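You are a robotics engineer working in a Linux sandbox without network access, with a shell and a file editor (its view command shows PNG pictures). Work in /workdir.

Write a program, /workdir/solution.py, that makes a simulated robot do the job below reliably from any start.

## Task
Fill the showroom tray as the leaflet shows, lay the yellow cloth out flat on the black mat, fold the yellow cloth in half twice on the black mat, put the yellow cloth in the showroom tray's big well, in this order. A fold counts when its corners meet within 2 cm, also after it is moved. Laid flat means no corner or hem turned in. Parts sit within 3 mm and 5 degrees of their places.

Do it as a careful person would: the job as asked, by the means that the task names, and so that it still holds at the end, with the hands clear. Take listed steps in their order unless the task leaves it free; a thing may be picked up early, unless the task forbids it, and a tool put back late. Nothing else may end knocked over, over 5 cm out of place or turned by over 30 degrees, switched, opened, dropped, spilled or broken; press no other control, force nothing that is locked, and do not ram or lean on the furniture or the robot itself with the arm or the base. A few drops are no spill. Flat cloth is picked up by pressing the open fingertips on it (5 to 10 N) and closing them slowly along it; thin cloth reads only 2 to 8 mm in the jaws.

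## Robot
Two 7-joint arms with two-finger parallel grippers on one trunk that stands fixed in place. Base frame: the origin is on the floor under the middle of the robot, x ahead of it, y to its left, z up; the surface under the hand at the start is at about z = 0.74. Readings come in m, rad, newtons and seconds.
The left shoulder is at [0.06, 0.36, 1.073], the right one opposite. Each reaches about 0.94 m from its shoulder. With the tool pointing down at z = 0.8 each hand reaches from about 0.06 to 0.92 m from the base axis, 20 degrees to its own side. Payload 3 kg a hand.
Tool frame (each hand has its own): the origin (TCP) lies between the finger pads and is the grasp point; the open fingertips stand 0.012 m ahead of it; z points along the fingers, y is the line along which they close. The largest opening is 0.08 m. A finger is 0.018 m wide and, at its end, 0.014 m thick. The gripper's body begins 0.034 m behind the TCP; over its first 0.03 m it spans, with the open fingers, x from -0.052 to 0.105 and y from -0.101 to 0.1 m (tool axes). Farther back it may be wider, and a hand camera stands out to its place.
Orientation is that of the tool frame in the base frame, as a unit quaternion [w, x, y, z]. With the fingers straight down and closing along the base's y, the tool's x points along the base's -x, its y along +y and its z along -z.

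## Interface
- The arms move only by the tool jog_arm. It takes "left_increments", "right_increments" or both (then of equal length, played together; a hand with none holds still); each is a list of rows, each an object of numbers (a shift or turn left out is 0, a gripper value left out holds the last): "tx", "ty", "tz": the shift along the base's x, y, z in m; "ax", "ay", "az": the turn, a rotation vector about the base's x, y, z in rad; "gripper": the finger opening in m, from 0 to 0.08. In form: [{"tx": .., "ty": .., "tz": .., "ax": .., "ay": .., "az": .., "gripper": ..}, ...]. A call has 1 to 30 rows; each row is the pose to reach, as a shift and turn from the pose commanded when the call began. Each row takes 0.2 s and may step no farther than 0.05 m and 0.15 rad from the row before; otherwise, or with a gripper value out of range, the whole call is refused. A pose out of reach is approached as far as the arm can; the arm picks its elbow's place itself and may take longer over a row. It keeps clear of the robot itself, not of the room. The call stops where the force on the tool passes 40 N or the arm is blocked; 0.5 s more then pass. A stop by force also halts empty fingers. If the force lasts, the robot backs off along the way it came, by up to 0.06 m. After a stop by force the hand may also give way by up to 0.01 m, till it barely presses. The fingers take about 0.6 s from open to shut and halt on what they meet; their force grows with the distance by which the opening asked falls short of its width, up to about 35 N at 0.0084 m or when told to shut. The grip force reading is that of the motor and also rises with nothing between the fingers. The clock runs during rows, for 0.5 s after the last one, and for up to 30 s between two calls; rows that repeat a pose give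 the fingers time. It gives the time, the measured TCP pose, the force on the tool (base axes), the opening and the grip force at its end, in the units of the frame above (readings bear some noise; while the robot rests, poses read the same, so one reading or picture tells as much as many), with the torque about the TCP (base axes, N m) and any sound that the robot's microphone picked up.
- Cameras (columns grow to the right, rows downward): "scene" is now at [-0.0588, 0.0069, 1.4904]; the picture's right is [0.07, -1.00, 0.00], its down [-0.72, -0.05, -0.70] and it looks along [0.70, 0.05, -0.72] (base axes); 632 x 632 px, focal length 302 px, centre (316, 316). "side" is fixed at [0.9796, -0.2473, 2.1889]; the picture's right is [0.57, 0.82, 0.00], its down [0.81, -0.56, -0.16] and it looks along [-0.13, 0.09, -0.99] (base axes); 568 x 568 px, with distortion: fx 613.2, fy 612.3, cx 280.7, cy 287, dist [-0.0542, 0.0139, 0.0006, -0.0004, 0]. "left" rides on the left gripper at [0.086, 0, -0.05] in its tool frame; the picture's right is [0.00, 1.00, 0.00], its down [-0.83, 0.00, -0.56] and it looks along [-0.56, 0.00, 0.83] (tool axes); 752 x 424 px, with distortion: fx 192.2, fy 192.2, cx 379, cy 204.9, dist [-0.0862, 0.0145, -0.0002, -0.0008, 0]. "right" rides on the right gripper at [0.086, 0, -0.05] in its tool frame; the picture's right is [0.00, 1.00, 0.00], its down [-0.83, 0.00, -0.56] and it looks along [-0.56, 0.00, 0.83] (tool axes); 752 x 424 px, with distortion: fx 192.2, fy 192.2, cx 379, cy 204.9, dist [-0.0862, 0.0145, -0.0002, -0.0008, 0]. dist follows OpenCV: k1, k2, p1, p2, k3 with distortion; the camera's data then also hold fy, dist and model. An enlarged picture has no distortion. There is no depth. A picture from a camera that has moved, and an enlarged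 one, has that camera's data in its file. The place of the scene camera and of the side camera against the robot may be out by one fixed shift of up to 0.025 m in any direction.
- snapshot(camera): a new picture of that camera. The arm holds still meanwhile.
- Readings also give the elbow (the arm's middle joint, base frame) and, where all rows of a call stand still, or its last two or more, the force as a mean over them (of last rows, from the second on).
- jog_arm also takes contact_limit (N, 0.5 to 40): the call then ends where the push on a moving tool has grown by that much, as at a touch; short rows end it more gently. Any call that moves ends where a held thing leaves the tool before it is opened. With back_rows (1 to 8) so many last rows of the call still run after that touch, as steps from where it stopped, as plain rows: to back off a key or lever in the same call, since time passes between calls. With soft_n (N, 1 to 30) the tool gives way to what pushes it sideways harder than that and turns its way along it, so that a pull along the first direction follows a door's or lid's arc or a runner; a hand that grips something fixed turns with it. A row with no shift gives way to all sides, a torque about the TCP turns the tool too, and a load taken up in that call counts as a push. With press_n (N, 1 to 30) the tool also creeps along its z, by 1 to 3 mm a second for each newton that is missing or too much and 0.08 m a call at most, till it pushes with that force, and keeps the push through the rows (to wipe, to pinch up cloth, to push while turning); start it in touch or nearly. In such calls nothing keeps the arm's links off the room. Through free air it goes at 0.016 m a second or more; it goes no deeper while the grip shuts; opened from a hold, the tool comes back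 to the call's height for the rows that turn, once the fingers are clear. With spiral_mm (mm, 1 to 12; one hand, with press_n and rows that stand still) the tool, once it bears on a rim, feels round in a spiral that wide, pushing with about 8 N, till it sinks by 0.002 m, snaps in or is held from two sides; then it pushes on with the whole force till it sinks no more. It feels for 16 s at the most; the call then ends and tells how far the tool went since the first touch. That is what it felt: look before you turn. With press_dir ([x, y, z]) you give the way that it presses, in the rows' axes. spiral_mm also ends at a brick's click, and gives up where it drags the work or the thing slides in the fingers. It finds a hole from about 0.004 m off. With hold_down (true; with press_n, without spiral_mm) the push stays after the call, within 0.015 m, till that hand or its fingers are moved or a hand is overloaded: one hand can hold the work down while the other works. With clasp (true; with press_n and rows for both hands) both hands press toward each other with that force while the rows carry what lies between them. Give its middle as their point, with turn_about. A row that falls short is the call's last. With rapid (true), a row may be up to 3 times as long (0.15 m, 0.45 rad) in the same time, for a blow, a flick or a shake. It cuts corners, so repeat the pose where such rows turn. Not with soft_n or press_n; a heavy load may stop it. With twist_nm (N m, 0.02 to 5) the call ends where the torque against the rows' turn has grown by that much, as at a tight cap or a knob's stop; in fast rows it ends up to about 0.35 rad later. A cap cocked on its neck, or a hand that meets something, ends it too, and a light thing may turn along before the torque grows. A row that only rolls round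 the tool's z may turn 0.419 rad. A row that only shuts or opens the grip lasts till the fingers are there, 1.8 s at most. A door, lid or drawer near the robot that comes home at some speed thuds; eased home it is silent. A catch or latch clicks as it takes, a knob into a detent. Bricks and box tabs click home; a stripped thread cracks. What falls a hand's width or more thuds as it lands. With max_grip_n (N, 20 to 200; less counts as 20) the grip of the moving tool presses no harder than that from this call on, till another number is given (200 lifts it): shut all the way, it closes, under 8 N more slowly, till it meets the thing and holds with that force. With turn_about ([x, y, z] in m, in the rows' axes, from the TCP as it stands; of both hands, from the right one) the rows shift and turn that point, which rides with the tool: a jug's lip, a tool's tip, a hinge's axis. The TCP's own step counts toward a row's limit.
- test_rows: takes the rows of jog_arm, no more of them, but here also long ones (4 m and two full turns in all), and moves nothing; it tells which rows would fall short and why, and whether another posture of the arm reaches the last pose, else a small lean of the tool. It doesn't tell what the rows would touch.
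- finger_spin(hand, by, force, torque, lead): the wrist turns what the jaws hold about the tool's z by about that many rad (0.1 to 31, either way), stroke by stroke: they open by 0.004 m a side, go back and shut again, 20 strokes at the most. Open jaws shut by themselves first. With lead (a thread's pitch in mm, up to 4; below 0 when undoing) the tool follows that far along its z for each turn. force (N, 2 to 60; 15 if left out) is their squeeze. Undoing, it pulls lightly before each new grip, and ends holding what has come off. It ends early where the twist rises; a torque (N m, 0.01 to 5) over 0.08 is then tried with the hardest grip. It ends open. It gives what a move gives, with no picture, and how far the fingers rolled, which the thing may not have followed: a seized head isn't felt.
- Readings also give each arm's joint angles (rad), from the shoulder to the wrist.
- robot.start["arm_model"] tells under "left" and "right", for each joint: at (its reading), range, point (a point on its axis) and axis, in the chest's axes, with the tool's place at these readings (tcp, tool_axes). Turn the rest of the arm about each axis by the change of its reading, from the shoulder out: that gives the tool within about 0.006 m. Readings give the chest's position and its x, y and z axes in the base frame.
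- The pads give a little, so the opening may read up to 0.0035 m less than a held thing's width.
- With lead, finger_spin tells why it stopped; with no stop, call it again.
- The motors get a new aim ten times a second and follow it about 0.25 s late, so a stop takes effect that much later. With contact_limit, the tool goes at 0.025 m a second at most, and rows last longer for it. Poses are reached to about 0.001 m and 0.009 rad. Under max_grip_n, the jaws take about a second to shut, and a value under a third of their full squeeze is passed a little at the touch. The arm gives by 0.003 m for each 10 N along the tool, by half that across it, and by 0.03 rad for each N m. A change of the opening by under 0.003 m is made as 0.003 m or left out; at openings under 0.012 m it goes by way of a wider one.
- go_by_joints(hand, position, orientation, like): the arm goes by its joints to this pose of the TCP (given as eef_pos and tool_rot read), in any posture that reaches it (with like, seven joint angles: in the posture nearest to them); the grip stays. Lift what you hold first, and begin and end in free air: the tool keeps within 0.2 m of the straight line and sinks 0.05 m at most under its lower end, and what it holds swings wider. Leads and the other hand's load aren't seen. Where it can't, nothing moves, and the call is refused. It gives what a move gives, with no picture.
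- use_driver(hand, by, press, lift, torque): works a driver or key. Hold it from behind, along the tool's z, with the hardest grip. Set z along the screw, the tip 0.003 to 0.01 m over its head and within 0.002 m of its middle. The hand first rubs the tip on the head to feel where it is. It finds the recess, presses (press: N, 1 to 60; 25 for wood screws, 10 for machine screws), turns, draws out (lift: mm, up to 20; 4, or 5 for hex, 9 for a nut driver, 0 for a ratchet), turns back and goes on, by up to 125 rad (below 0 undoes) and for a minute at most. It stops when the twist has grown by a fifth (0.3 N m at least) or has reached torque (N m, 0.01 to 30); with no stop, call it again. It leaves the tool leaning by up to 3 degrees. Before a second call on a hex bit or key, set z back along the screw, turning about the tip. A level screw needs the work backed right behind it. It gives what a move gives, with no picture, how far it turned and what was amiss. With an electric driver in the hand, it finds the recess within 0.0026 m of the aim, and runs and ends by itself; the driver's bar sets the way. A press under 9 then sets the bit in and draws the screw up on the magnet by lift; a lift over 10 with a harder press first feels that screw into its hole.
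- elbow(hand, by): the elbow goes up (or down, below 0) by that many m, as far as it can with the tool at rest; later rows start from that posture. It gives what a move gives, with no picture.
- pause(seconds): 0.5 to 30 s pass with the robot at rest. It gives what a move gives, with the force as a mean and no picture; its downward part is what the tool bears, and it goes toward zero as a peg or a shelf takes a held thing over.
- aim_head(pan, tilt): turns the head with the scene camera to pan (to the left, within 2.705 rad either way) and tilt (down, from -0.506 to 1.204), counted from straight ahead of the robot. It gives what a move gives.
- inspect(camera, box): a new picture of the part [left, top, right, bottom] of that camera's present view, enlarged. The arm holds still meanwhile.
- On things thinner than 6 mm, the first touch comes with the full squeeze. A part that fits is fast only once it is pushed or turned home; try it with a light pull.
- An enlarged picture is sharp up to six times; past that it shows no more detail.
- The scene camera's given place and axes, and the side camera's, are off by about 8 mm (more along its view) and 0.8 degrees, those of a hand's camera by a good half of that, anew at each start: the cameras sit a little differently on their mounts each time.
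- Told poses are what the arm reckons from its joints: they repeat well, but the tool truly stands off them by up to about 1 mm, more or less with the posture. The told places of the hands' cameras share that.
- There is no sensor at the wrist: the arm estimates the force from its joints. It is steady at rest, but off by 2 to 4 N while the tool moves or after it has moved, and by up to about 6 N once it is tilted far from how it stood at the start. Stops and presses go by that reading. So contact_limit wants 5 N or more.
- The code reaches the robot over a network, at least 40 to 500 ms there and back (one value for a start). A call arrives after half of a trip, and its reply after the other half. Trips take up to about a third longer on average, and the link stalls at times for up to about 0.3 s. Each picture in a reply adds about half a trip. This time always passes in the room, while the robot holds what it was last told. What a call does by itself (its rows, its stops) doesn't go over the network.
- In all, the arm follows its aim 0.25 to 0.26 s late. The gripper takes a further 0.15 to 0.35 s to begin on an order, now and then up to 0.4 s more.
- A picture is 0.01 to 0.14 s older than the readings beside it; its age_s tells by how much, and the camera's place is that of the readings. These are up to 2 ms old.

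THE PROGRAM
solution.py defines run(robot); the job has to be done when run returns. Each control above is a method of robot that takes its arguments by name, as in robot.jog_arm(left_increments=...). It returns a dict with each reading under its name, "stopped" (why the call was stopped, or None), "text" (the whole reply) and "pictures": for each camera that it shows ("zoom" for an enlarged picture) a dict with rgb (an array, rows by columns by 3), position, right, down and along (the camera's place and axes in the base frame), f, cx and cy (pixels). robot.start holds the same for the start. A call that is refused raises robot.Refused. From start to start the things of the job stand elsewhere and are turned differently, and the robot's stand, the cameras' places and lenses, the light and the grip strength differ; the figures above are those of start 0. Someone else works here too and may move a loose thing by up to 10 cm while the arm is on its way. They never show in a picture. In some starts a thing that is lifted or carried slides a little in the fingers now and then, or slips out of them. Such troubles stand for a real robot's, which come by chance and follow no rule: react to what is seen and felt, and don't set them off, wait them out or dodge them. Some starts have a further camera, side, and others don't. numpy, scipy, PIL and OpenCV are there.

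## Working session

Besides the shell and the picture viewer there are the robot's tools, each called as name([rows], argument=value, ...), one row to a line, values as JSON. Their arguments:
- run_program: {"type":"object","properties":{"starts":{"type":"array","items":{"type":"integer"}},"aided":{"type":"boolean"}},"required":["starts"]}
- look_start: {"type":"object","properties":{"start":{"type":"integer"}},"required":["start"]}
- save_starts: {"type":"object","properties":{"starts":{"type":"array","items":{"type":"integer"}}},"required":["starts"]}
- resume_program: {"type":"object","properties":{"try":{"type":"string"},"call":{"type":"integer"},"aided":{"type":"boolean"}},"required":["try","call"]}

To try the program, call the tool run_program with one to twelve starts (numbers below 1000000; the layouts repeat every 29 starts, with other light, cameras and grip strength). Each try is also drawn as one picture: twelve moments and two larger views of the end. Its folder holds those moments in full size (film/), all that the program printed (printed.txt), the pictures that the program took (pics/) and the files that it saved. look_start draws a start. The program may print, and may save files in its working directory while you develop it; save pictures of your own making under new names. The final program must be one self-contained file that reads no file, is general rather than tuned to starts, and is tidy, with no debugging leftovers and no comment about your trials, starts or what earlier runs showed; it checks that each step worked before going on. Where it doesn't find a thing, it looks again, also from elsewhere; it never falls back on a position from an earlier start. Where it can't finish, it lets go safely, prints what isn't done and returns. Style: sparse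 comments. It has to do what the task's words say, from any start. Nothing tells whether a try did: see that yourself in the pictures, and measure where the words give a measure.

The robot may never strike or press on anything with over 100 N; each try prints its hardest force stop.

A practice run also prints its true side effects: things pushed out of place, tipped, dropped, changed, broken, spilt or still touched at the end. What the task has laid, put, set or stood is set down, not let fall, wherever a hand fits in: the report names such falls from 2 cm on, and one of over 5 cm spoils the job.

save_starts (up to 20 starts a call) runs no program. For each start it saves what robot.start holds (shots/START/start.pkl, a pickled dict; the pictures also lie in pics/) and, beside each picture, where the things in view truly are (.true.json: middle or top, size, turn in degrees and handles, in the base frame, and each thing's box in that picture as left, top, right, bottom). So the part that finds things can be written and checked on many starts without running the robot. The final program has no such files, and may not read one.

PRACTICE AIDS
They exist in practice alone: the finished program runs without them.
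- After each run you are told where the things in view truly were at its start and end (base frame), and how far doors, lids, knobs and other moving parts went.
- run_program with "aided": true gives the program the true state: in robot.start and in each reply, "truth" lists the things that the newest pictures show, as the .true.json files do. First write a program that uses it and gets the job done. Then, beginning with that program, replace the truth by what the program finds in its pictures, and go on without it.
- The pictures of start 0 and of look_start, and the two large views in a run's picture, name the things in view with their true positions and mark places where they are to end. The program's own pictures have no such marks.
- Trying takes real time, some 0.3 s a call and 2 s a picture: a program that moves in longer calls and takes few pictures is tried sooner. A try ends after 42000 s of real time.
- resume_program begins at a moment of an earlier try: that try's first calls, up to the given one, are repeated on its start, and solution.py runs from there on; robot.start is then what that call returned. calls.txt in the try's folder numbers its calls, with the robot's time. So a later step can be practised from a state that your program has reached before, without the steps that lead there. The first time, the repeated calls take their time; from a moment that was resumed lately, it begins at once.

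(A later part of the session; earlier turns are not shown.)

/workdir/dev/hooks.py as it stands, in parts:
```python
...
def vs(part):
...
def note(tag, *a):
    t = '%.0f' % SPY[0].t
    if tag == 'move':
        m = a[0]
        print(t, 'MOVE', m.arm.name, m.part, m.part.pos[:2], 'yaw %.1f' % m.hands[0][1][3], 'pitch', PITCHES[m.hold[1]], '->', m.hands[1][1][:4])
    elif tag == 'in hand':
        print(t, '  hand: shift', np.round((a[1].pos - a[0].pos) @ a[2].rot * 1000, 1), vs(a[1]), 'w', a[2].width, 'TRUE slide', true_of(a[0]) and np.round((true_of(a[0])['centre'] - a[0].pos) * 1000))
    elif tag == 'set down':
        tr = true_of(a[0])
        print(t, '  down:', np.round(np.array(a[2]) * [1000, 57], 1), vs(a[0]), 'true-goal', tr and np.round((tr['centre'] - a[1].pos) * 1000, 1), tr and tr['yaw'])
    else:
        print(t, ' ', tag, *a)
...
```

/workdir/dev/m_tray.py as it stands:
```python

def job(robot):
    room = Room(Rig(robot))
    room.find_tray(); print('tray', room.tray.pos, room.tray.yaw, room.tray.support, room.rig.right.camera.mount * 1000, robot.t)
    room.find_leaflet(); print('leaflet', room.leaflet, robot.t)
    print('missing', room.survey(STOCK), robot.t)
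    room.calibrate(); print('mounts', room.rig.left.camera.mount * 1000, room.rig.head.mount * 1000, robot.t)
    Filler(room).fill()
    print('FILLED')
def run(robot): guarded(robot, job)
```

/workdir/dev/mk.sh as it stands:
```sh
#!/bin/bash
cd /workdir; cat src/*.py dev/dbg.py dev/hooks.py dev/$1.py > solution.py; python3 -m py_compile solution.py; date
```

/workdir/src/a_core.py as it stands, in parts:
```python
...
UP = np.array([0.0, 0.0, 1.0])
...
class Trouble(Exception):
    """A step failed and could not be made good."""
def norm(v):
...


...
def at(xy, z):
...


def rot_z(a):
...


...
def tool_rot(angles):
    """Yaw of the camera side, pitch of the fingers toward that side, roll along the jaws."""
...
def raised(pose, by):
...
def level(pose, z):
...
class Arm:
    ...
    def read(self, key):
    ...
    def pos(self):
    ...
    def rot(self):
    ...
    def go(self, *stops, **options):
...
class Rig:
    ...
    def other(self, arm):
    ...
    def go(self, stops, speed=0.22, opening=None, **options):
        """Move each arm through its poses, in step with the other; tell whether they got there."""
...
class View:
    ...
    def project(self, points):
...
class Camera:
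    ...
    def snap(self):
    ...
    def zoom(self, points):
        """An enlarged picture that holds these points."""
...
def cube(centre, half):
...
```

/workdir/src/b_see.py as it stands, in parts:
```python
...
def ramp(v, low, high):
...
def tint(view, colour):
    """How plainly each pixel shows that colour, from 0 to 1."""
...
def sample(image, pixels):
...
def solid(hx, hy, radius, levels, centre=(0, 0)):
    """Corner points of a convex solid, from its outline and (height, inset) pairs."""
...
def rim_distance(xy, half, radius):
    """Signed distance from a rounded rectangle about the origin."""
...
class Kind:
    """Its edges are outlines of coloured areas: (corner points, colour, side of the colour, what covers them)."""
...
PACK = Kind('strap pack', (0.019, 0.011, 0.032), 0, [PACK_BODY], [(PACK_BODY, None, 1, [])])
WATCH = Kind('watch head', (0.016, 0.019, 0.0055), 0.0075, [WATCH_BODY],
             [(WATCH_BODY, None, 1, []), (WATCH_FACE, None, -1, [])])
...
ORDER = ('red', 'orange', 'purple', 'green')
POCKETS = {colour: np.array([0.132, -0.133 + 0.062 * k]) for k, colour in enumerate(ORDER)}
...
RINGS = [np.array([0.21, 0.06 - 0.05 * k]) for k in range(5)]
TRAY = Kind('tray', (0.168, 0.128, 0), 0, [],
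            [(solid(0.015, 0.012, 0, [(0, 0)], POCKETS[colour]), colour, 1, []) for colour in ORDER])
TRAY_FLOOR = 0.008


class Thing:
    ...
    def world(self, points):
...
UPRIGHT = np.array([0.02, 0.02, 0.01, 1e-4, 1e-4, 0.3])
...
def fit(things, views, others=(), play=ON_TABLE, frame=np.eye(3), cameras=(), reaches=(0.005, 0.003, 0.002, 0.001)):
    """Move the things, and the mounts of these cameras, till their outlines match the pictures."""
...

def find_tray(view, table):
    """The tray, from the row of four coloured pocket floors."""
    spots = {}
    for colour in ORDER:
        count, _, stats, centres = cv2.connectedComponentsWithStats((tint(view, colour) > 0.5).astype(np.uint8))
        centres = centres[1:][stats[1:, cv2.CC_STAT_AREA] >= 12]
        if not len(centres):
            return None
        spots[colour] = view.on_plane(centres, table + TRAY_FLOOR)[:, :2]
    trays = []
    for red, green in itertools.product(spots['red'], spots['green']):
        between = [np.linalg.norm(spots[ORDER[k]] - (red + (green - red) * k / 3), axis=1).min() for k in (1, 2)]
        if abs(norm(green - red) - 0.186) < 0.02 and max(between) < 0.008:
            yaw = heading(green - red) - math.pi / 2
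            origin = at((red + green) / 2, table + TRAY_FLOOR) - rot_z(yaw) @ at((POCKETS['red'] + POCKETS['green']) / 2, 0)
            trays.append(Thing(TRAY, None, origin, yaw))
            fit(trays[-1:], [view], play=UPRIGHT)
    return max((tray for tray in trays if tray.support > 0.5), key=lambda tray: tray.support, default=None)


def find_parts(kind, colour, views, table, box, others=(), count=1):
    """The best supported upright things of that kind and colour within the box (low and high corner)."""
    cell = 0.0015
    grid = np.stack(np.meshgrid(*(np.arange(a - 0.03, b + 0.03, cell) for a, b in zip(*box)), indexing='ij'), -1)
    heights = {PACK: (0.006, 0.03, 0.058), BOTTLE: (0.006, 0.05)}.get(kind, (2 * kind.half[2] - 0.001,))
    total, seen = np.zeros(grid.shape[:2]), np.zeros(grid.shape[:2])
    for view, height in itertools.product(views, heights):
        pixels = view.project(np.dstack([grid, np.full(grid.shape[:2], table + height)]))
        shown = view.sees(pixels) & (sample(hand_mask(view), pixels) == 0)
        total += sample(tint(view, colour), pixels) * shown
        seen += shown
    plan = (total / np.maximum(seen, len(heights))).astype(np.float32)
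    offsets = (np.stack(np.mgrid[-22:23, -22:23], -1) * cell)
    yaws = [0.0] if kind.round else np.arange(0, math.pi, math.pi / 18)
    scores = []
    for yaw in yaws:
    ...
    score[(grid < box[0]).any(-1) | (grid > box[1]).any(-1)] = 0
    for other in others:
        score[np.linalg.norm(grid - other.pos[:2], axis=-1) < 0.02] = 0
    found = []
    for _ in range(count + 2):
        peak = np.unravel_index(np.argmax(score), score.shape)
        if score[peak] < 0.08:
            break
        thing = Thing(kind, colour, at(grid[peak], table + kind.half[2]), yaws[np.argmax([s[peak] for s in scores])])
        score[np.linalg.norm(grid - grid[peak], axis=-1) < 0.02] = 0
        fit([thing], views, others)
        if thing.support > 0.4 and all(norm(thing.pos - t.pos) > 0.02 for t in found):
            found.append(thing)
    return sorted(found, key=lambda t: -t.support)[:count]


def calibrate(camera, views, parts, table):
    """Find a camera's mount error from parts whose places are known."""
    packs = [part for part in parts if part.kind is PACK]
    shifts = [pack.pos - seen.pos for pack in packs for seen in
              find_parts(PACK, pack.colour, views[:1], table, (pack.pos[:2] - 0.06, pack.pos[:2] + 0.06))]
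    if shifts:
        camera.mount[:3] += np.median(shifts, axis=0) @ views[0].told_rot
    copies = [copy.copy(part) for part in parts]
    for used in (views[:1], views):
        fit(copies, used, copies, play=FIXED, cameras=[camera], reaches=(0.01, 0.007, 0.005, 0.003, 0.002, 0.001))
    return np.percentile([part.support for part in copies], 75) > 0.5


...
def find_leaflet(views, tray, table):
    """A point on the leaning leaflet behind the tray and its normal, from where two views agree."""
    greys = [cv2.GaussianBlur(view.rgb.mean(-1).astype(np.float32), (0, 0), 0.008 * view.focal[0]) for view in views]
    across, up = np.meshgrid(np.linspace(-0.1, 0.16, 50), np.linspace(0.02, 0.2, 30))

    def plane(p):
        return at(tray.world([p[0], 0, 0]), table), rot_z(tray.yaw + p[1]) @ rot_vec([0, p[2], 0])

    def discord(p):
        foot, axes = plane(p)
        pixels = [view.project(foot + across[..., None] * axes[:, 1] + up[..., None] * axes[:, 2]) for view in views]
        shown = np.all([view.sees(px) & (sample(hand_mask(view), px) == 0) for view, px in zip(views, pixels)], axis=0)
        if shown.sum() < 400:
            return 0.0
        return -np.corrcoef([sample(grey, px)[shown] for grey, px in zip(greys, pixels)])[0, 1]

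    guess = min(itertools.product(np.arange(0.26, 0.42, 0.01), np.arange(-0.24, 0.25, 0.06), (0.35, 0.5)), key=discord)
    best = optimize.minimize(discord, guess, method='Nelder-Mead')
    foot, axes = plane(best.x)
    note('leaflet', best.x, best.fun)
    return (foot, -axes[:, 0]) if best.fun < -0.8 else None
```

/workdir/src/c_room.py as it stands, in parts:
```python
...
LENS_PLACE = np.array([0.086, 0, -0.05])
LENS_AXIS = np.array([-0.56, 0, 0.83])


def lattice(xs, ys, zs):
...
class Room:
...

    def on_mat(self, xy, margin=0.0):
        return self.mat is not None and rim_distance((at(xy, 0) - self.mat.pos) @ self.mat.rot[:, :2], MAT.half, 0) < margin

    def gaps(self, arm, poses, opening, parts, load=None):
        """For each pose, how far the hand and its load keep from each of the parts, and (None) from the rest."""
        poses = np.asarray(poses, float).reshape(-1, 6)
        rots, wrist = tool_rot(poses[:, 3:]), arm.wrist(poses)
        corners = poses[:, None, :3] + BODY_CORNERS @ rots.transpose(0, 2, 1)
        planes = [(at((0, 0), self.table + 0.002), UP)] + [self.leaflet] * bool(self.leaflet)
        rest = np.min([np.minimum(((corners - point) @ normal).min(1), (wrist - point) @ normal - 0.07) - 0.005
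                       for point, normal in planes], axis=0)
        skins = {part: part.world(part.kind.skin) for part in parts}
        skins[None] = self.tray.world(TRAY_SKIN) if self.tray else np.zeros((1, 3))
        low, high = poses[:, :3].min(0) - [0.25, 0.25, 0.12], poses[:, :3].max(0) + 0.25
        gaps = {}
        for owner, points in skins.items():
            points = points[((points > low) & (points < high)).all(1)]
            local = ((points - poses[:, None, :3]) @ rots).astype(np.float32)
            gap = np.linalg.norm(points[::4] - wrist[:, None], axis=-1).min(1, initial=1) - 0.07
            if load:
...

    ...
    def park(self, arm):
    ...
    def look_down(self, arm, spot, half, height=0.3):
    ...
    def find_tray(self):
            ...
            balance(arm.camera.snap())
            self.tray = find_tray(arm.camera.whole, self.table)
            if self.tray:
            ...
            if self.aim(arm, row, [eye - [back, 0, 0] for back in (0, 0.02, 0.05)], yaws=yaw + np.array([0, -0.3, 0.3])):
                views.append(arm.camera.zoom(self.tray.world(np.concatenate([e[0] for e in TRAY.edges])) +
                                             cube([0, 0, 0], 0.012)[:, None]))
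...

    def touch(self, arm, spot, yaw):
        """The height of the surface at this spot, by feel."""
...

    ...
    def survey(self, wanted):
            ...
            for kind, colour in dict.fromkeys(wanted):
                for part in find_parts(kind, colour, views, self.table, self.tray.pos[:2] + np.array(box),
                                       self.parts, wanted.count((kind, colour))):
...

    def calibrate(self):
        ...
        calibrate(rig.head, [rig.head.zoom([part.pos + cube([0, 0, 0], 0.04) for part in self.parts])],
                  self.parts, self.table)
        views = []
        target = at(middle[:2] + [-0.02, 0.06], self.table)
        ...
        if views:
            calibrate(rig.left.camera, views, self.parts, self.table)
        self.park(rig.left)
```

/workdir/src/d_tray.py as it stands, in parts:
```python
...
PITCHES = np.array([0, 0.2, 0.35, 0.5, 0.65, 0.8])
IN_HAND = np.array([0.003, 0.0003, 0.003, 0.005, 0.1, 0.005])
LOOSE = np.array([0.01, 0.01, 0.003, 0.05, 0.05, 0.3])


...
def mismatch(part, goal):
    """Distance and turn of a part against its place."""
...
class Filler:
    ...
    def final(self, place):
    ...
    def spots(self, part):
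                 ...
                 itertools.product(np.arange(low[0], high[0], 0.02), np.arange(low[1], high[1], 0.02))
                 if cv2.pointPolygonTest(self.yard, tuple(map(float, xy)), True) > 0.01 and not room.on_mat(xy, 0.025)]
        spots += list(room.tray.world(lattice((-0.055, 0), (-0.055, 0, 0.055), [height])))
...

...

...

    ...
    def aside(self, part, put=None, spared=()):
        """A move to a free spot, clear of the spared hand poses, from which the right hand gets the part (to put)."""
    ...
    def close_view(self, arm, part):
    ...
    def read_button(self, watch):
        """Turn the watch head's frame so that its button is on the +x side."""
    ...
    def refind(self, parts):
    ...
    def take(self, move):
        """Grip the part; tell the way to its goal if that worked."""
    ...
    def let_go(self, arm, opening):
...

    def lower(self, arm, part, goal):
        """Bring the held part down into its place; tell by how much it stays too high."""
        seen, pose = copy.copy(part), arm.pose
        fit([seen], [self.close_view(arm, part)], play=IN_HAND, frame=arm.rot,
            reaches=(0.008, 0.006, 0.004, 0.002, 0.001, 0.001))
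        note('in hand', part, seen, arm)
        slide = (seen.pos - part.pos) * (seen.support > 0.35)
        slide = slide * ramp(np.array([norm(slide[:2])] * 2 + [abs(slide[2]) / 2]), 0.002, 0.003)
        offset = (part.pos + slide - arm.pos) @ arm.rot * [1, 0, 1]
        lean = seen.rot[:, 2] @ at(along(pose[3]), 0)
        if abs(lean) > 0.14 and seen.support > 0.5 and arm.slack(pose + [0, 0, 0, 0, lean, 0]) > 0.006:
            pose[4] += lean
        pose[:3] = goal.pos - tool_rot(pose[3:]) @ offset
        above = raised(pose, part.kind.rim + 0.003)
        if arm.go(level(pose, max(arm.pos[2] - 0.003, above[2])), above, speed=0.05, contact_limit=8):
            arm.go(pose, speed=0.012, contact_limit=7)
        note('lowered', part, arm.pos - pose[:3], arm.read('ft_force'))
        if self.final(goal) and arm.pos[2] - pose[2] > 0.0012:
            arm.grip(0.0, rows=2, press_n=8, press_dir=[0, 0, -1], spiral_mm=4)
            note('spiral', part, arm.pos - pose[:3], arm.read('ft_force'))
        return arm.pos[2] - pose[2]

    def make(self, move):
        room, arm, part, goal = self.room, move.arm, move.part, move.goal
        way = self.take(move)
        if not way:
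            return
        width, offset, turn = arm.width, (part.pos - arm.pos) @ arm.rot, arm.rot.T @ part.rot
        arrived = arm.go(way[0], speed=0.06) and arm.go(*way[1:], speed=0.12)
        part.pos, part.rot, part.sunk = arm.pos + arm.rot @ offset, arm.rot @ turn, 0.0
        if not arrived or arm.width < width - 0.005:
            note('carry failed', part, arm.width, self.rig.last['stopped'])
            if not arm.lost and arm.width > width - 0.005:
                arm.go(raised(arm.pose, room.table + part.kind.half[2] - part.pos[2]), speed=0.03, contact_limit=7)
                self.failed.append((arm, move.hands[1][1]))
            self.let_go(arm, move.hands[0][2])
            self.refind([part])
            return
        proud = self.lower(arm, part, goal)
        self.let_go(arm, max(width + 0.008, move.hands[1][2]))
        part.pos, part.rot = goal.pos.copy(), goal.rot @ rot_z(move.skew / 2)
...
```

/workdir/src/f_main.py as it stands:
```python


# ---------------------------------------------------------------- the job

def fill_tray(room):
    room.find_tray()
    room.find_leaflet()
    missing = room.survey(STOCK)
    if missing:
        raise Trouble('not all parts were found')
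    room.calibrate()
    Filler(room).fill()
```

View /workdir/tmp/m1.png

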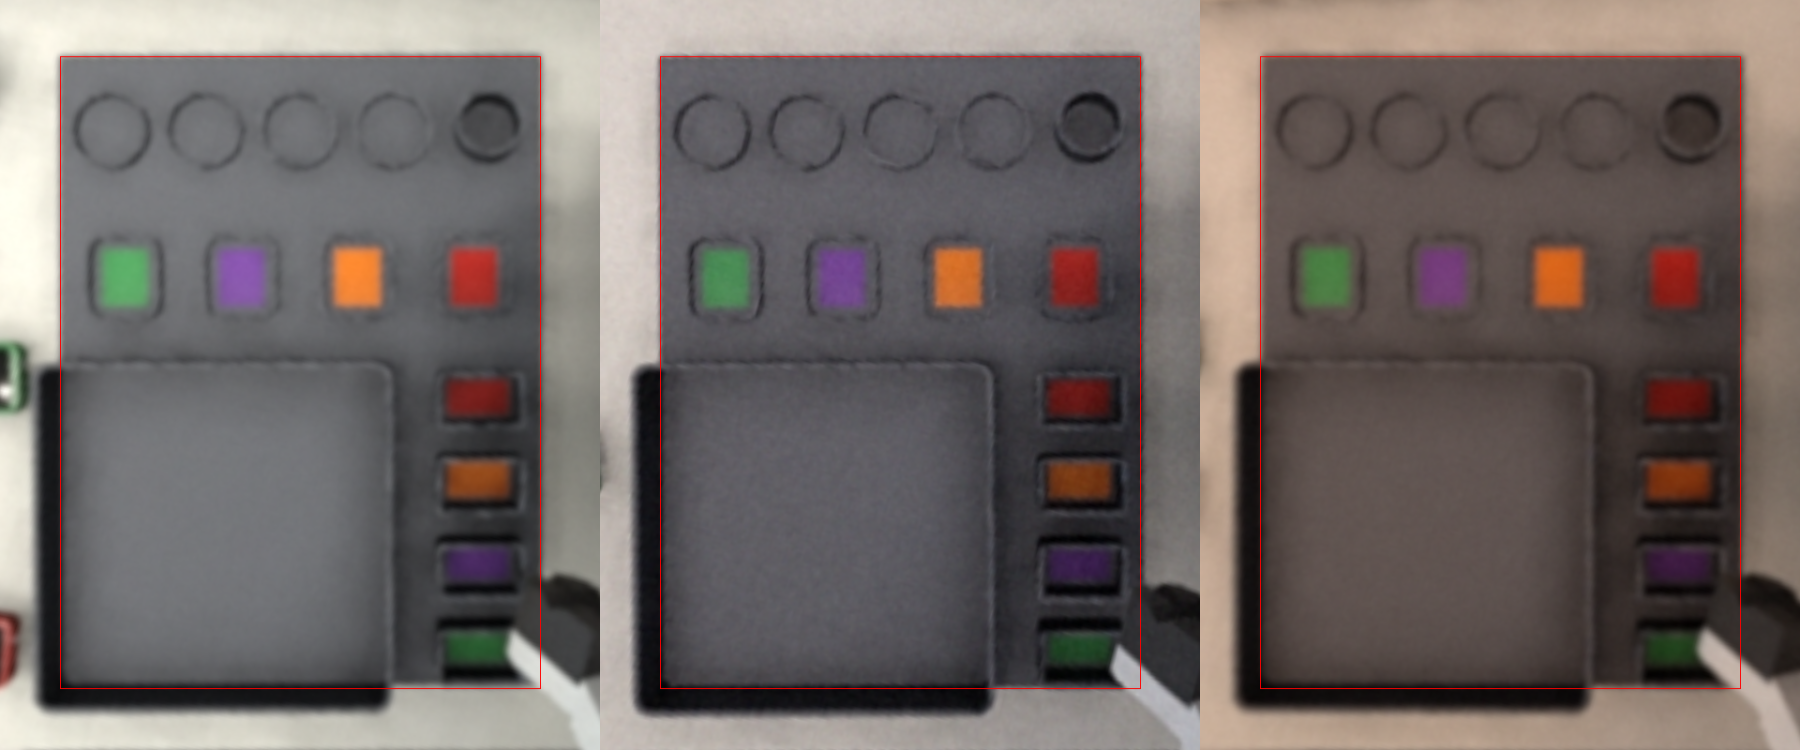

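```bash
cd /workdir && python3 - <<'E'
p='src/b_see.py'; s=open(p).read()
s=s.replace('''TRAY = Kind('tray', (0.168, 0.128, 0), 0, [],
            [(solid(0.015, 0.012, 0, [(0, 0)], POCKETS[colour]), colour, 1, []) for colour in ORDER])
TRAY_FLOOR = 0.008
''','''TRAY_FLOOR, PLATE_MIDDLE, PLATE_HALF = 0.008, np.array([0.0815, -0.04]), (0.1685, 0.128)
FLOORS = {colour: (solid(0.015, 0.012, 0, [(0, 0)], POCKETS[colour]), colour, 1, []) for colour in ORDER}
PLATE = (solid(*PLATE_HALF, 0, [(-TRAY_FLOOR, 0), (0, 0)], PLATE_MIDDLE), 'dark', 1,
         [solid(0.092, 0.094, 0, [(-TRAY_FLOOR, 0), (0.022, 0)])])
MAT = Kind('mat', (0.18, 0.18, 0), 0, [], [(solid(0.18, 0.18, 0, [(0, 0)]), 'dark', 1, [])])


def tray_kind(edges):
    return Kind('tray', (*PLATE_HALF, 0), 0, [], list(edges))
''')
s=s.replace('''def find_tray(view, table):
    """The tray, from the row of four coloured pocket floors."""''','''def find_tray(view, table, kind):
    """The tray, from the row of four coloured pockets."""''')
s=s.replace("trays.append(Thing(TRAY, None, origin, yaw))\n            fit(trays[-1:], [view], play=UPRIGHT)","trays.append(Thing(kind, None, origin, yaw))\n            fit(trays[-1:], [view], play=UPRIGHT, reaches=(0.008, 0.005, 0.003, 0.002, 0.001))")
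s=s.replace('''def find_parts(kind, colour, views, table, box, others=(), count=1):
    """The best supported upright things of that kind and colour within the box (low and high corner)."""
    cell = 0.0015
    grid = np.stack(np.meshgrid(*(np.arange(a - 0.03, b + 0.03, cell) for a, b in zip(*box)), indexing='ij'), -1)
''','''def mesh(low, high, cell):
    return np.stack(np.meshgrid(*(np.arange(a, b, cell) for a, b in zip(low, high)), indexing='ij'), -1)


def find_mat(views, tray, table):
    """The dark square beside the tray."""
    cell = 0.005
    grid = mesh(tray.pos[:2] + [-0.3, 0.1], tray.pos[:2] + [0.5, 1.0], cell)
    plan = sample(tint(views[0], 'dark'), views[0].project(np.dstack([grid, np.full(grid.shape[:2], table)])))
    gap = rim_distance(np.stack(np.mgrid[-42:43, -42:43], -1) * cell @ tray.rot[:2, :2], MAT.half, 0)
    inside, around = (gap < 0) & (gap > -0.025), (gap > 0) & (gap < 0.025)
    score = cv2.filter2D(plan, -1, inside / inside.sum() - around / around.sum())
    mat = Thing(MAT, None, at(grid[np.unravel_index(np.argmax(score), score.shape)], table + 0.002), tray.yaw)
    fit([mat], views, reaches=(0.015, 0.01, 0.006, 0.004, 0.003))
    return mat if mat.support > 0.4 else None


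def find_parts(kind, colour, views, floor, box, others=(), count=1):
    """The best supported upright things of that kind and colour within the box (low and high corner)."""
    cell = 0.0015
    grid = mesh(box[0] - 0.03, box[1] + 0.03, cell)
''')
s=s.replace("pixels = view.project(np.dstack([grid, np.full(grid.shape[:2], table + height)]))","pixels = view.project(np.dstack([grid, floor(grid) + height]))")
s=s.replace("thing = Thing(kind, colour, at(grid[peak], table + kind.half[2]), yaws[np.argmax([s[peak] for s in scores])])",
 "thing = Thing(kind, colour, at(grid[peak], floor(grid[peak]) + kind.half[2]),\n                      yaws[np.argmax([s[peak] for s in scores])])")
s=s.replace("def calibrate(camera, views, parts, table):","def calibrate(camera, views, parts, floor):")
s=s.replace("find_parts(PACK, pack.colour, views[:1], table,","find_parts(PACK, pack.colour, views[:1], floor,")
s=s.replace("    note('leaflet', best.x, best.fun)\n","")
open(p,'w').write(s)

p='src/c_room.py'; s=open(p).read()
s=s.replace('''    def on_mat(self, xy, margin=0.0):
        return self.mat is not None and rim_distance((at(xy, 0) - self.mat.pos) @ self.mat.rot[:, :2], MAT.half, 0) < margin
''','''    def off_mat(self, xy):
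        return rim_distance((xy - self.mat.pos[:2]) @ self.mat.rot[:2, :2], MAT.half, 0)

    def off_tray(self, xy):
        return rim_distance((xy - self.tray.pos[:2]) @ self.tray.rot[:2, :2] - PLATE_MIDDLE, PLATE_HALF, 0)

    def floor(self, xy):
        return self.table + TRAY_FLOOR * (self.off_tray(xy) < 0)

    def clearance(self, points):
        """How far these points keep from the table and from the leaflet."""
        gap = points[..., 2] - self.table - 0.002
        if self.leaflet:
            foot, normal = self.leaflet
            gap = np.minimum(gap, np.maximum((points - foot) @ normal, points[..., 1] - foot[1] - LEAFLET_END))
        return gap
''')
s=s.replace('''        planes = [(at((0, 0), self.table + 0.002), UP)] + [self.leaflet] * bool(self.leaflet)
        rest = np.min([np.minimum(((corners - point) @ normal).min(1), (wrist - point) @ normal - 0.07) - 0.005
                       for point, normal in planes], axis=0)
''','''        rest = np.minimum(self.clearance(corners).min(1), self.clearance(wrist) - 0.07) - 0.005
''')
s=s.replace("LENS_AXIS = np.array([-0.56, 0, 0.83])\n","LENS_AXIS = np.array([-0.56, 0, 0.83])\nLEAFLET_END = 0.45\n")
s=s.replace("self.tray = find_tray(arm.camera.whole, self.table)","self.tray = find_tray(arm.camera.whole, self.table, tray_kind(FLOORS.values()))")
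s=s.replace("np.concatenate([e[0] for e in TRAY.edges])","np.concatenate([e[0] for e in FLOORS.values()])")
s=s.replace('''    def touch(self, arm, spot, yaw):''','''    def follow_tray(self, riders):
        """Measure the tray again; if it has slid, the riders go along with it."""
        arm, old = self.rig.right, copy.copy(self.tray)
        covered = {part.colour for part in self.parts if part.kind is WATCH and self.off_tray(part.pos[:2]) < 0}
        seen = copy.copy(old)
        seen.kind = tray_kind([PLATE] + [FLOORS[colour] for colour in ORDER if colour not in covered])
        views = self.look_down(arm, old.world(at(PLATE_MIDDLE, 0))[:2], 0.18)
        fit([seen], views, self.parts, reaches=(0.012, 0.008, 0.005, 0.003, 0.002, 0.001))
        if seen.support < 0.5:
            seen = find_tray(arm.camera.snap(), self.table, seen.kind)
            if seen is None:
                raise Trouble('the tray was lost from sight')
            seen.pos[2] = old.pos[2]
            fit([seen], views, reaches=(0.005, 0.003, 0.002, 0.001))
        note('tray', seen, old)
        if np.linalg.norm(seen.world(PLATE[0]) - old.world(PLATE[0]), axis=1).max() > 0.0015:
            for thing in [self.tray, *riders]:
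                thing.pos, thing.rot = seen.world((thing.pos - old.pos) @ old.rot), seen.rot @ old.rot.T @ thing.rot

    def touch(self, arm, spot, yaw):''')
s=s.replace("find_parts(kind, colour, views, self.table, self.tray.pos[:2] + np.array(box),","find_parts(kind, colour, views, self.floor, self.tray.pos[:2] + np.array(box),")
s=s.replace('''                  self.parts, self.table)
        views = []''','''                  self.parts, self.floor)
        views = []''')
s=s.replace("calibrate(rig.left.camera, views, self.parts, self.table)\n        self.park(rig.left)","""calibrate(rig.left.camera, views, self.parts, self.floor)
        self.park(rig.left)

    def find_mat(self):
        rig, area = self.rig, self.tray.world([0.1, 0.57, -TRAY_FLOOR])
        self.mat = find_mat([rig.head.zoom(cube(area, [0.3, 0.35, 0]))], self.tray, self.table)
        if self.mat is None and self.look_down(rig.left, area[:2], 0.3):
            self.mat = find_mat([rig.left.camera.snap()], self.tray, self.table)
        if self.mat is None:
            raise Trouble('the mat was not found')""")
open(p,'w').write(s)

p='src/d_tray.py'; s=open(p).read()
s=s.replace("IN_HAND = np.array([0.003, 0.0003, 0.003, 0.005, 0.1, 0.005])\nLOOSE = np.array([0.01, 0.01, 0.003, 0.05, 0.05, 0.3])\n",
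 "IN_HAND = np.array([0.003, 0.0003, 0.003, 0.005, 0.01, 0.005])\n"
 "FEELERS = 0.001 * np.array([(0, 0), (2.2, 0), (-2.2, 0), (0, 1.8), (0, -1.8), (4.4, 0), (-4.4, 0)])\n")
s=s.replace("and not room.on_mat(xy, 0.025)]","and room.off_mat(xy) > 0.005]")
i=s.index('    def lower(self, arm, part, goal):')
s=s[:i]+'''    def lower(self, arm, part, goal):
        """Bring the held part down into its place; tell how often it met a rim first, or None if it stays on it."""
        seen, pose = copy.copy(part), arm.pose
        fit([seen], [self.close_view(arm, part)], play=IN_HAND, frame=arm.rot,
            reaches=(0.008, 0.006, 0.004, 0.002, 0.001, 0.001))
        note('in hand', part, seen, arm)
        slide = (seen.pos - part.pos) * (seen.support > 0.35)
        slide = slide * ramp(np.array([norm(slide[:2])] * 2 + [abs(slide[2])]), 0.0012, 0.0025)
        offset = (part.pos + slide - arm.pos) @ arm.rot * [1, 0, 1]
        for misses, feeler in enumerate(FEELERS if self.final(goal) else FEELERS[:1]):
            pose[:3] = goal.pos - tool_rot(pose[3:]) @ offset + rot_z(pose[3]) @ at(feeler, 0)
            above = raised(pose, part.kind.rim + 0.003)
            if misses:
                arm.go(level(arm.pose, max(arm.pos[2] + 0.002, above[2])), speed=0.03)
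            if arm.go(level(pose, max(arm.pos[2] - 0.003, above[2])), above, speed=0.05, contact_limit=8):
                arm.go(pose, speed=0.012, contact_limit=6)
            note('lowered', part, arm.pos - pose[:3], arm.read('ft_force'))
            if arm.lost or arm.pos[2] - pose[2] < 0.55 * part.kind.rim or not self.final(goal):
                return misses
        return None

    def carry(self, arm, part, way):
        """Take the held part along this way; tell whether it got there."""
        width, offset, turn = arm.width, (part.pos - arm.pos) @ arm.rot, arm.rot.T @ part.rot
        arrived = arm.go(way[0], speed=0.06) and arm.go(*way[1:], speed=0.12)
        part.pos, part.rot, part.sunk = arm.pos + arm.rot @ offset, arm.rot @ turn, 0.0
        if not arrived and not arm.lost and arm.width > width - 0.005:
            arm.go(raised(arm.pose, self.room.table + part.kind.half[2] - part.pos[2]), speed=0.03, contact_limit=7)
        return arrived and arm.width > width - 0.005

    def follow_tray(self, measured=None):
        riders = [part for part in self.room.parts if part is not measured and self.room.off_tray(part.pos[:2]) < 0]
        self.room.follow_tray(riders + [goal for step in self.steps for goal in step])

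    def make(self, move):
        room, arm, part, goal = self.room, move.arm, move.part, move.goal
        way = self.take(move)
        if not way:
            return
        origin, opening, misses = copy.copy(part), max(arm.width + 0.008, move.hands[1][2]), None
        for place, stops in ((goal, way), (origin, way[::-1])):
            held = copy.copy(part)
            if not self.carry(arm, part, stops):
                note('carry failed', part, arm.width, self.rig.last['stopped'])
                self.failed += [(arm, move.hands[1][1])] * (not arm.lost)
                self.let_go(arm, move.hands[0][2])
                self.refind([part])
                return
            before = arm.pos
            misses = self.lower(arm, part, place)
            if misses is not None:
                break
            part.pos = part.pos + arm.pos - before
        self.let_go(arm, opening)
        part.pos, part.rot = place.pos.copy(), place.rot @ rot_z(move.skew / 2)
        part.sunk = (room.tray.pos[2] + part.kind.rim + 0.001) * self.final(place)
        fit([part], [self.close_view(arm, part)], room.parts, reaches=(0.006, 0.005, 0.003, 0.002, 0.001, 0.001))
        note('set down', part, place, mismatch(part, place))
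        if self.final(goal) and (misses or mismatch(part, goal)[0] > 0.002):
            self.follow_tray(part)
        off, turned = mismatch(part, goal)
        if part.support < 0.3:
            self.refind([part])
        elif self.final(goal) and off < 0.0027 and turned < 0.075:
            part.placed = goal

    def unseated(self):
        """The placed parts that a look from above no longer shows in their places."""
        room, gone = self.room, []
        self.follow_tray()
        views = [view for spot in ((0.17, -0.04), (0, -0.12))
                 for view in room.look_down(self.rig.right, room.tray.world(at(spot, 0))[:2], 0.14, 0.26)]
        for part in room.parts:
            seen = copy.copy(part)
            fit([seen], views, [other for other in room.parts if other is not part], reaches=(0.004, 0.002, 0.001))
            note('check', seen, part.placed)
            if seen.support < 0.25 or mismatch(seen, part.placed)[0] > 0.004:
                gone.append(part)
        return gone

    def next_move(self, goals):
        if goals[0].kind is WATCH:
            watches = [part for part in self.room.parts if part.kind is WATCH and not part.placed]
            if not any(watch.button_known for watch in watches):
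                lost = [watch for watch in watches if not self.read_button(watch)]
                if lost:
                    return self.refind(lost)
            known = [watch.colour for watch in watches if watch.button_known]
            move = self.plan([goal for goal in goals if goal.colour in known]) if known else \\
                self.aside(watches[0]) or self.plan([])
        else:
            move = self.plan(goals)
        if move is None:
            raise Trouble(f'no way to get at the {goals[0]}')
        return move

    def fill(self):
        for _ in range(40):
            filled = [part.placed for part in self.room.parts]
            goals = next(filter(None, ([goal for goal in step if goal not in filled] for step in self.steps)), None)
            if not goals:
                gone = self.unseated()
                if not gone:
                    return
                self.refind(gone)
                continue
            move = self.next_move(goals)
            if move:
                self.room.park(self.rig.other(move.arm))
                note('move', move)
                self.make(move)
        raise Trouble('the tray is not filled')
'''
s=s.replace("            held = copy.copy(part)\n","")
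open(p,'w').write(s)

p='dev/hooks.py'; s=open(p).read()
s=s.replace("    elif tag == 'set down':","""    elif tag == 'tray':
        w = [x for x in SPY[0].things if 'well' in x['name']]
        print(t, '  TRAY seen-old', np.round((a[0].pos - a[1].pos) * 1000, 1), 'yaw', round(a[0].yaw, 4), round(a[1].yaw, 4), 's%.2f' % a[0].support, 'seen-true', w and np.round((a[0].pos - w[0]['top']) * 1000, 1))
    elif tag == 'check':
        print(t, '  check', a[0], np.round(np.array(mismatch(*a)) * [1000, 57], 1), vs(a[0]))
    elif tag == 'set down':""")
open(p,'w').write(s)
p='dev/m_tray.py'; s=open(p).read()
s=s.replace("    Filler(room).fill()","    room.find_mat(); print('mat', room.mat.pos, room.mat.yaw, room.mat.support)\n    Filler(room).fill()")
open(p,'w').write(s)
E
sed -i 's/    room.calibrate()$/    room.calibrate()\n    room.find_mat()/' src/f_main.py; dev/mk.sh m_tray
```

```text
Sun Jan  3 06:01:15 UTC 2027
```

run_program(starts=[73,89,70,80,62], aided=true)

```text
start 73: the program ran to its end; ended at 610 s after 389 calls; force stops 0; side effects: none; picture: runs/019_start73/film.png
truly, at the start (base frame, m): small cleaner bottle middle [0.631, 0.114, 0.78], turned -155.0 degrees; round watch charger middle [0.526, -0.002, 0.746], turned 114.0 degrees; green watch head middle [0.729, -0.092, 0.745], turned -85.0 degrees; green strap pack middle [0.642, -0.013, 0.772], turned 122.0 degrees; round watch charger middle [0.72, 0.128, 0.746], turned 61.0 degrees; purple watch head middle [0.832, 0.003, 0.745], turned -72.0 degrees; purple strap pack middle [0.771, 0.07, 0.772], turned 1.0 degrees; round watch charger middle [0.609, 0.054, 0.746], turned -53.0 degrees; orange watch head middle [0.648, -0.088, 0.745], turned 81.0 degrees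; orange strap pack middle [0.858, 0.112, 0.772], turned 80.0 degrees; round watch charger middle [0.729, -0.012, 0.746], turned 17.0 degrees; red watch head middle [0.683, 0.05, 0.745], turned 167.0 degrees; red strap pack middle [0.788, -0.076, 0.772], turned 166.0 degrees; yellow cloth middle [0.728, 0.35, 0.76], its own corners [[0.74, 0.44, 0.743], [0.725, 0.348, 0.742], [0.663, 0.23, 0.743], [0.685, 0.408, 0.747]], 27% lying open; black mat top [0.73, 0.34, 0.742], turned -90.0 degrees; showroom tray's big well top [0.638, -0.235, 0.748], turned -90.0 degrees
truly, at the end (base frame, m): small cleaner bottle middle [0.848, -0.374, 0.788], turned -155.0 degrees; round watch charger middle [0.848, -0.174, 0.754], turned 113.0 degrees; green watch head middle [0.77, -0.182, 0.753], turned -90.0 degrees; green strap pack middle [0.575, -0.37, 0.78], turned 90.0 degrees; round watch charger middle [0.848, -0.225, 0.754], turned 16.0 degrees; purple watch head middle [0.77, -0.244, 0.753], turned -89.0 degrees; purple strap pack middle [0.617, -0.37, 0.78], turned -90.0 degrees; round watch charger middle [0.848, -0.275, 0.754], turned -98.0 degrees; orange watch head middle [0.77, -0.305, 0.753], turned -90.0 degrees; orange strap pack middle [0.661, -0.37, 0.78], turned 90.0 degrees; round watch charger middle [0.849, -0.325, 0.754], turned 107.0 degrees; red watch head middle [0.771, -0.368, 0.753], turned -91.0 degrees; red strap pack middle [0.706, -0.37, 0.78], turned 91.0 degrees; yellow cloth middle [0.728, 0.35, 0.76], its own corners [[0.74, 0.44, 0.743], [0.725, 0.348, 0.742], [0.663, 0.23, 0.743], [0.685, 0.408, 0.747]], 27% lying open; black mat top [0.73, 0.34, 0.742], turned -90.0 degrees; showroom tray's big well top [0.638, -0.235, 0.748], turned -90.0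 degrees
None

start 89: the program ran to its end; ended at 372 s after 195 calls; force stops 0; side effects: none; picture: runs/019_start89/film.png
truly, at the start (base frame, m): small cleaner bottle middle [0.648, 0.009, 0.78], turned -90.0 degrees; round watch charger middle [0.641, -0.091, 0.746], turned -127.0 degrees; green watch head middle [0.739, -0.189, 0.745], turned -66.0 degrees; green strap pack middle [0.827, -0.135, 0.772], turned -6.0 degrees; round watch charger middle [0.646, -0.157, 0.746], turned -91.0 degrees; purple watch head middle [0.907, -0.109, 0.745], turned -22.0 degrees; purple strap pack middle [0.698, -0.002, 0.772], turned 73.0 degrees; round watch charger middle [0.751, -0.104, 0.746], turned 109.0 degrees; orange watch head middle [0.587, -0.002, 0.745], turned 110.0 degrees; orange strap pack middle [0.813, -0.076, 0.772], turned -42.0 degrees; round watch charger middle [0.841, -0.205, 0.746], turned 114.0 degrees; red watch head middle [0.829, 0.014, 0.745], turned 110.0 degrees; red strap pack middle [0.754, -0.027, 0.772], turned -106.0 degrees; yellow cloth middle [0.786, 0.245, 0.761], its own corners [[0.817, 0.328, 0.743], [0.79, 0.24, 0.743], [0.709, 0.143, 0.743], [0.723, 0.296, 0.744]], 28% lying open; black mat top [0.78, 0.24, 0.742], turned -90.0 degrees; showroom tray's big well top [0.688, -0.335, 0.748], turned -90.0 degrees
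truly, at the end (base frame, m): small cleaner bottle middle [0.686, -0.335, 0.788], turned -90.0 degrees; round watch charger middle [0.898, -0.325, 0.754], turned 158.0 degrees; green watch head middle [0.82, -0.282, 0.753], turned -90.0 degrees; green strap pack middle [0.827, -0.135, 0.772], turned -6.0 degrees; round watch charger middle [0.898, -0.275, 0.754], turned -61.0 degrees; purple watch head middle [0.907, -0.109, 0.745], turned -22.0 degrees; purple strap pack middle [0.633, -0.281, 0.78], turned 60.0 degrees; round watch charger middle [0.897, -0.424, 0.754], turned 34.0 degrees; orange watch head middle [0.82, -0.406, 0.753], turned -90.0 degrees; orange strap pack middle [0.813, -0.076, 0.772], turned -42.0 degrees; round watch charger middle [0.898, -0.375, 0.754], turned -21.0 degrees; red watch head middle [0.829, 0.014, 0.745], turned 110.0 degrees; red strap pack middle [0.709, -0.013, 0.751], turned -106.0 degrees; yellow cloth middle [0.786, 0.245, 0.761], its own corners [[0.817, 0.328, 0.743], [0.79, 0.24, 0.743], [0.709, 0.143, 0.743], [0.723, 0.296, 0.744]], 28% lying open; black mat top [0.78, 0.24, 0.742], turned -90.0 degrees; showroom tray's big well top [0.688, -0.335, 0.748], turned -90.0 degrees
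Trouble('not found: red strap pack')

start 70: the program ran to its end; ended at 533 s after 384 calls; force stops 0; side effects: none; picture: runs/019_start70/film.png
truly, at the start (base frame, m): small cleaner bottle middle [0.675, -0.047, 0.78], turned -23.0 degrees; round watch charger middle [0.564, -0.108, 0.746], turned 147.0 degrees; green watch head middle [0.689, -0.187, 0.745], turned -74.0 degrees; green strap pack middle [0.779, 0.038, 0.772], turned 165.0 degrees; round watch charger middle [0.561, -0.201, 0.746], turned -45.0 degrees; purple watch head middle [0.692, -0.124, 0.745], turned -135.0 degrees; purple strap pack middle [0.887, -0.051, 0.772], turned 115.0 degrees; round watch charger middle [0.859, -0.161, 0.746], turned -10.0 degrees; orange watch head middle [0.598, -0.045, 0.745], turned -88.0 degrees; orange strap pack middle [0.768, -0.112, 0.772], turned -32.0 degrees; round watch charger middle [0.786, -0.031, 0.746], turned 142.0 degrees; red watch head middle [0.617, -0.193, 0.745], turned -6.0 degrees; red strap pack middle [0.694, 0.007, 0.772], turned 11.0 degrees; yellow cloth middle [0.765, 0.223, 0.76], its own corners [[0.764, 0.312, 0.743], [0.74, 0.228, 0.745], [0.705, 0.127, 0.743], [0.696, 0.256, 0.745]], 27% lying open; black mat top [0.73, 0.24, 0.742], turned -90.0 degrees; showroom tray's big well top [0.638, -0.335, 0.748], turned -90.0 degrees
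truly, at the end (base frame, m): small cleaner bottle middle [0.848, -0.475, 0.788], turned -22.0 degrees; round watch charger middle [0.847, -0.275, 0.754], turned 149.0 degrees; green watch head middle [0.77, -0.282, 0.753], turned -89.0 degrees; green strap pack middle [0.574, -0.471, 0.78], turned 91.0 degrees; round watch charger middle [0.848, -0.324, 0.754], turned -47.0 degrees; purple watch head middle [0.77, -0.344, 0.753], turned -91.0 degrees; purple strap pack middle [0.618, -0.471, 0.78], turned -90.0 degrees; round watch charger middle [0.847, -0.375, 0.754], turned -69.0 degrees; orange watch head middle [0.77, -0.405, 0.753], turned -90.0 degrees; orange strap pack middle [0.661, -0.47, 0.78], turned -90.0 degrees; round watch charger middle [0.848, -0.425, 0.754], turned 113.0 degrees; red watch head middle [0.771, -0.468, 0.753], turned -89.0 degrees; red strap pack middle [0.707, -0.47, 0.78], turned 90.0 degrees; yellow cloth middle [0.765, 0.223, 0.76], its own corners [[0.764, 0.312, 0.743], [0.74, 0.228, 0.745], [0.705, 0.127, 0.743], [0.696, 0.256, 0.745]], 27% lying open; black mat top [0.73, 0.24, 0.742], turned -90.0 degrees; showroom tray's big well top [0.638, -0.335, 0.748], turned -90.0 degrees
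None

start 80: the program ran to its end; ended at 374 s after 234 calls; force stops 0; side effects: none; picture: runs/019_start80/film.png
truly, at the start (base frame, m): small cleaner bottle middle [0.666, 0.041, 0.78], turned -139.0 degrees; round watch charger middle [0.658, -0.027, 0.746], turned -67.0 degrees; green watch head middle [0.725, -0.191, 0.745], turned -82.0 degrees; green strap pack middle [0.531, 0.086, 0.773], turned 43.0 degrees; round watch charger middle [0.655, -0.112, 0.746], turned 177.0 degrees; purple watch head middle [0.84, -0.003, 0.745], turned -85.0 degrees; purple strap pack middle [0.74, -0.036, 0.772], turned 12.0 degrees; round watch charger middle [0.771, 0.038, 0.746], turned 48.0 degrees; orange watch head middle [0.607, -0.168, 0.745], turned 177.0 degrees; orange strap pack middle [0.562, -0.091, 0.772], turned 5.0 degrees; round watch charger middle [0.803, -0.153, 0.746], turned 164.0 degrees; red watch head middle [0.79, -0.093, 0.745], turned 156.0 degrees; red strap pack middle [0.548, -0.003, 0.772], turned 29.0 degrees; yellow cloth middle [0.697, 0.241, 0.76], its own corners [[0.687, 0.341, 0.743], [0.678, 0.256, 0.745], [0.68, 0.109, 0.743], [0.628, 0.239, 0.744]], 26% lying open; black mat top [0.73, 0.24, 0.742], turned -90.0 degrees; showroom tray's big well top [0.638, -0.335, 0.748], turned -90.0 degrees
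truly, at the end (base frame, m): small cleaner bottle middle [0.666, 0.041, 0.78], turned -139.0 degrees; round watch charger middle [0.849, -0.425, 0.754], turned 72.0 degrees; green watch head middle [0.769, -0.282, 0.753], turned -90.0 degrees; green strap pack middle [0.531, 0.086, 0.773], turned 43.0 degrees; round watch charger middle [0.848, -0.324, 0.754], turned 147.0 degrees; purple watch head middle [0.77, -0.345, 0.753], turned -89.0 degrees; purple strap pack middle [0.638, -0.336, 0.78], turned 0.0 degrees; round watch charger middle [0.848, -0.374, 0.754], turned 3.0 degrees; orange watch head middle [0.77, -0.406, 0.753], turned -90.0 degrees; orange strap pack middle [0.562, -0.091, 0.772], turned 5.0 degrees; round watch charger middle [0.848, -0.274, 0.754], turned 165.0 degrees; red watch head middle [0.77, -0.468, 0.753], turned -90.0 degrees; red strap pack middle [0.548, -0.003, 0.772], turned 29.0 degrees; yellow cloth middle [0.697, 0.241, 0.76], its own corners [[0.687, 0.341, 0.743], [0.678, 0.256, 0.745], [0.68, 0.109, 0.743], [0.628, 0.239, 0.744]], 26% lying open; black mat top [0.73, 0.24, 0.742], turned -90.0 degrees; showroom tray's big well top [0.638, -0.335, 0.748], turned -90.0 degrees
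Trouble('not found: green strap pack')

start 62: the program ran to its end; ended at 361 s after 237 calls; force stops 0; side effects: none; picture: runs/019_start62/film.png
truly, at the start (base frame, m): small cleaner bottle middle [0.65, 0.018, 0.78], turned -12.0 degrees; round watch charger middle [0.543, -0.195, 0.746], turned -93.0 degrees; green watch head middle [0.722, -0.16, 0.745], turned -65.0 degrees; green strap pack middle [0.76, -0.044, 0.772], turned 175.0 degrees; round watch charger middle [0.666, -0.039, 0.746], turned -144.0 degrees; purple watch head middle [0.585, -0.11, 0.745], turned 81.0 degrees; purple strap pack middle [0.772, 0.011, 0.772], turned -96.0 degrees; round watch charger middle [0.871, -0.038, 0.746], turned -129.0 degrees; orange watch head middle [0.644, -0.181, 0.745], turned 4.0 degrees; orange strap pack middle [0.823, -0.197, 0.772], turned 28.0 degrees; round watch charger middle [0.57, 0.005, 0.746], turned 158.0 degrees; red watch head middle [0.842, -0.123, 0.745], turned -14.0 degrees; red strap pack middle [0.651, -0.103, 0.772], turned -28.0 degrees; yellow cloth middle [0.761, 0.232, 0.762], its own corners [[0.765, 0.32, 0.743], [0.759, 0.231, 0.743], [0.727, 0.109, 0.743], [0.701, 0.264, 0.743]], 25% lying open; black mat top [0.73, 0.24, 0.742], turned -90.0 degrees; showroom tray's big well top [0.638, -0.335, 0.748], turned -90.0 degrees
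truly, at the end (base frame, m): small cleaner bottle middle [0.652, -0.404, 0.788], turned -32.0 degrees; round watch charger middle [0.869, -0.417, 0.754], turned -112.0 degrees; green watch head middle [0.722, -0.16, 0.745], turned -65.0 degrees; green strap pack middle [0.581, -0.438, 0.78], turned 160.0 degrees; round watch charger middle [0.836, -0.511, 0.754], turned -159.0 degrees; purple watch head middle [0.585, -0.11, 0.745], turned 81.0 degrees; purple strap pack middle [0.684, 0.005, 0.772], turned -90.0 degrees; round watch charger middle [0.819, -0.558, 0.754], turned 141.0 degrees; orange watch head middle [0.644, -0.181, 0.745], turned 4.0 degrees; orange strap pack middle [0.777, -0.556, 0.762], turned -8.0 degrees; round watch charger middle [0.852, -0.465, 0.754], turned 127.0 degrees; red watch head middle [0.841, -0.123, 0.745], turned -14.0 degrees; red strap pack middle [0.651, -0.103, 0.772], turned -28.0 degrees; yellow cloth middle [0.761, 0.232, 0.762], its own corners [[0.765, 0.32, 0.743], [0.759, 0.231, 0.743], [0.727, 0.109, 0.743], [0.701, 0.264, 0.743]], 25% lying open; black mat top [0.73, 0.24, 0.742], turned -90.0 degrees; showroom tray's big well top [0.651, -0.403, 0.748], turned -110.0 degrees
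Trouble('the tray was lost from sight')
```

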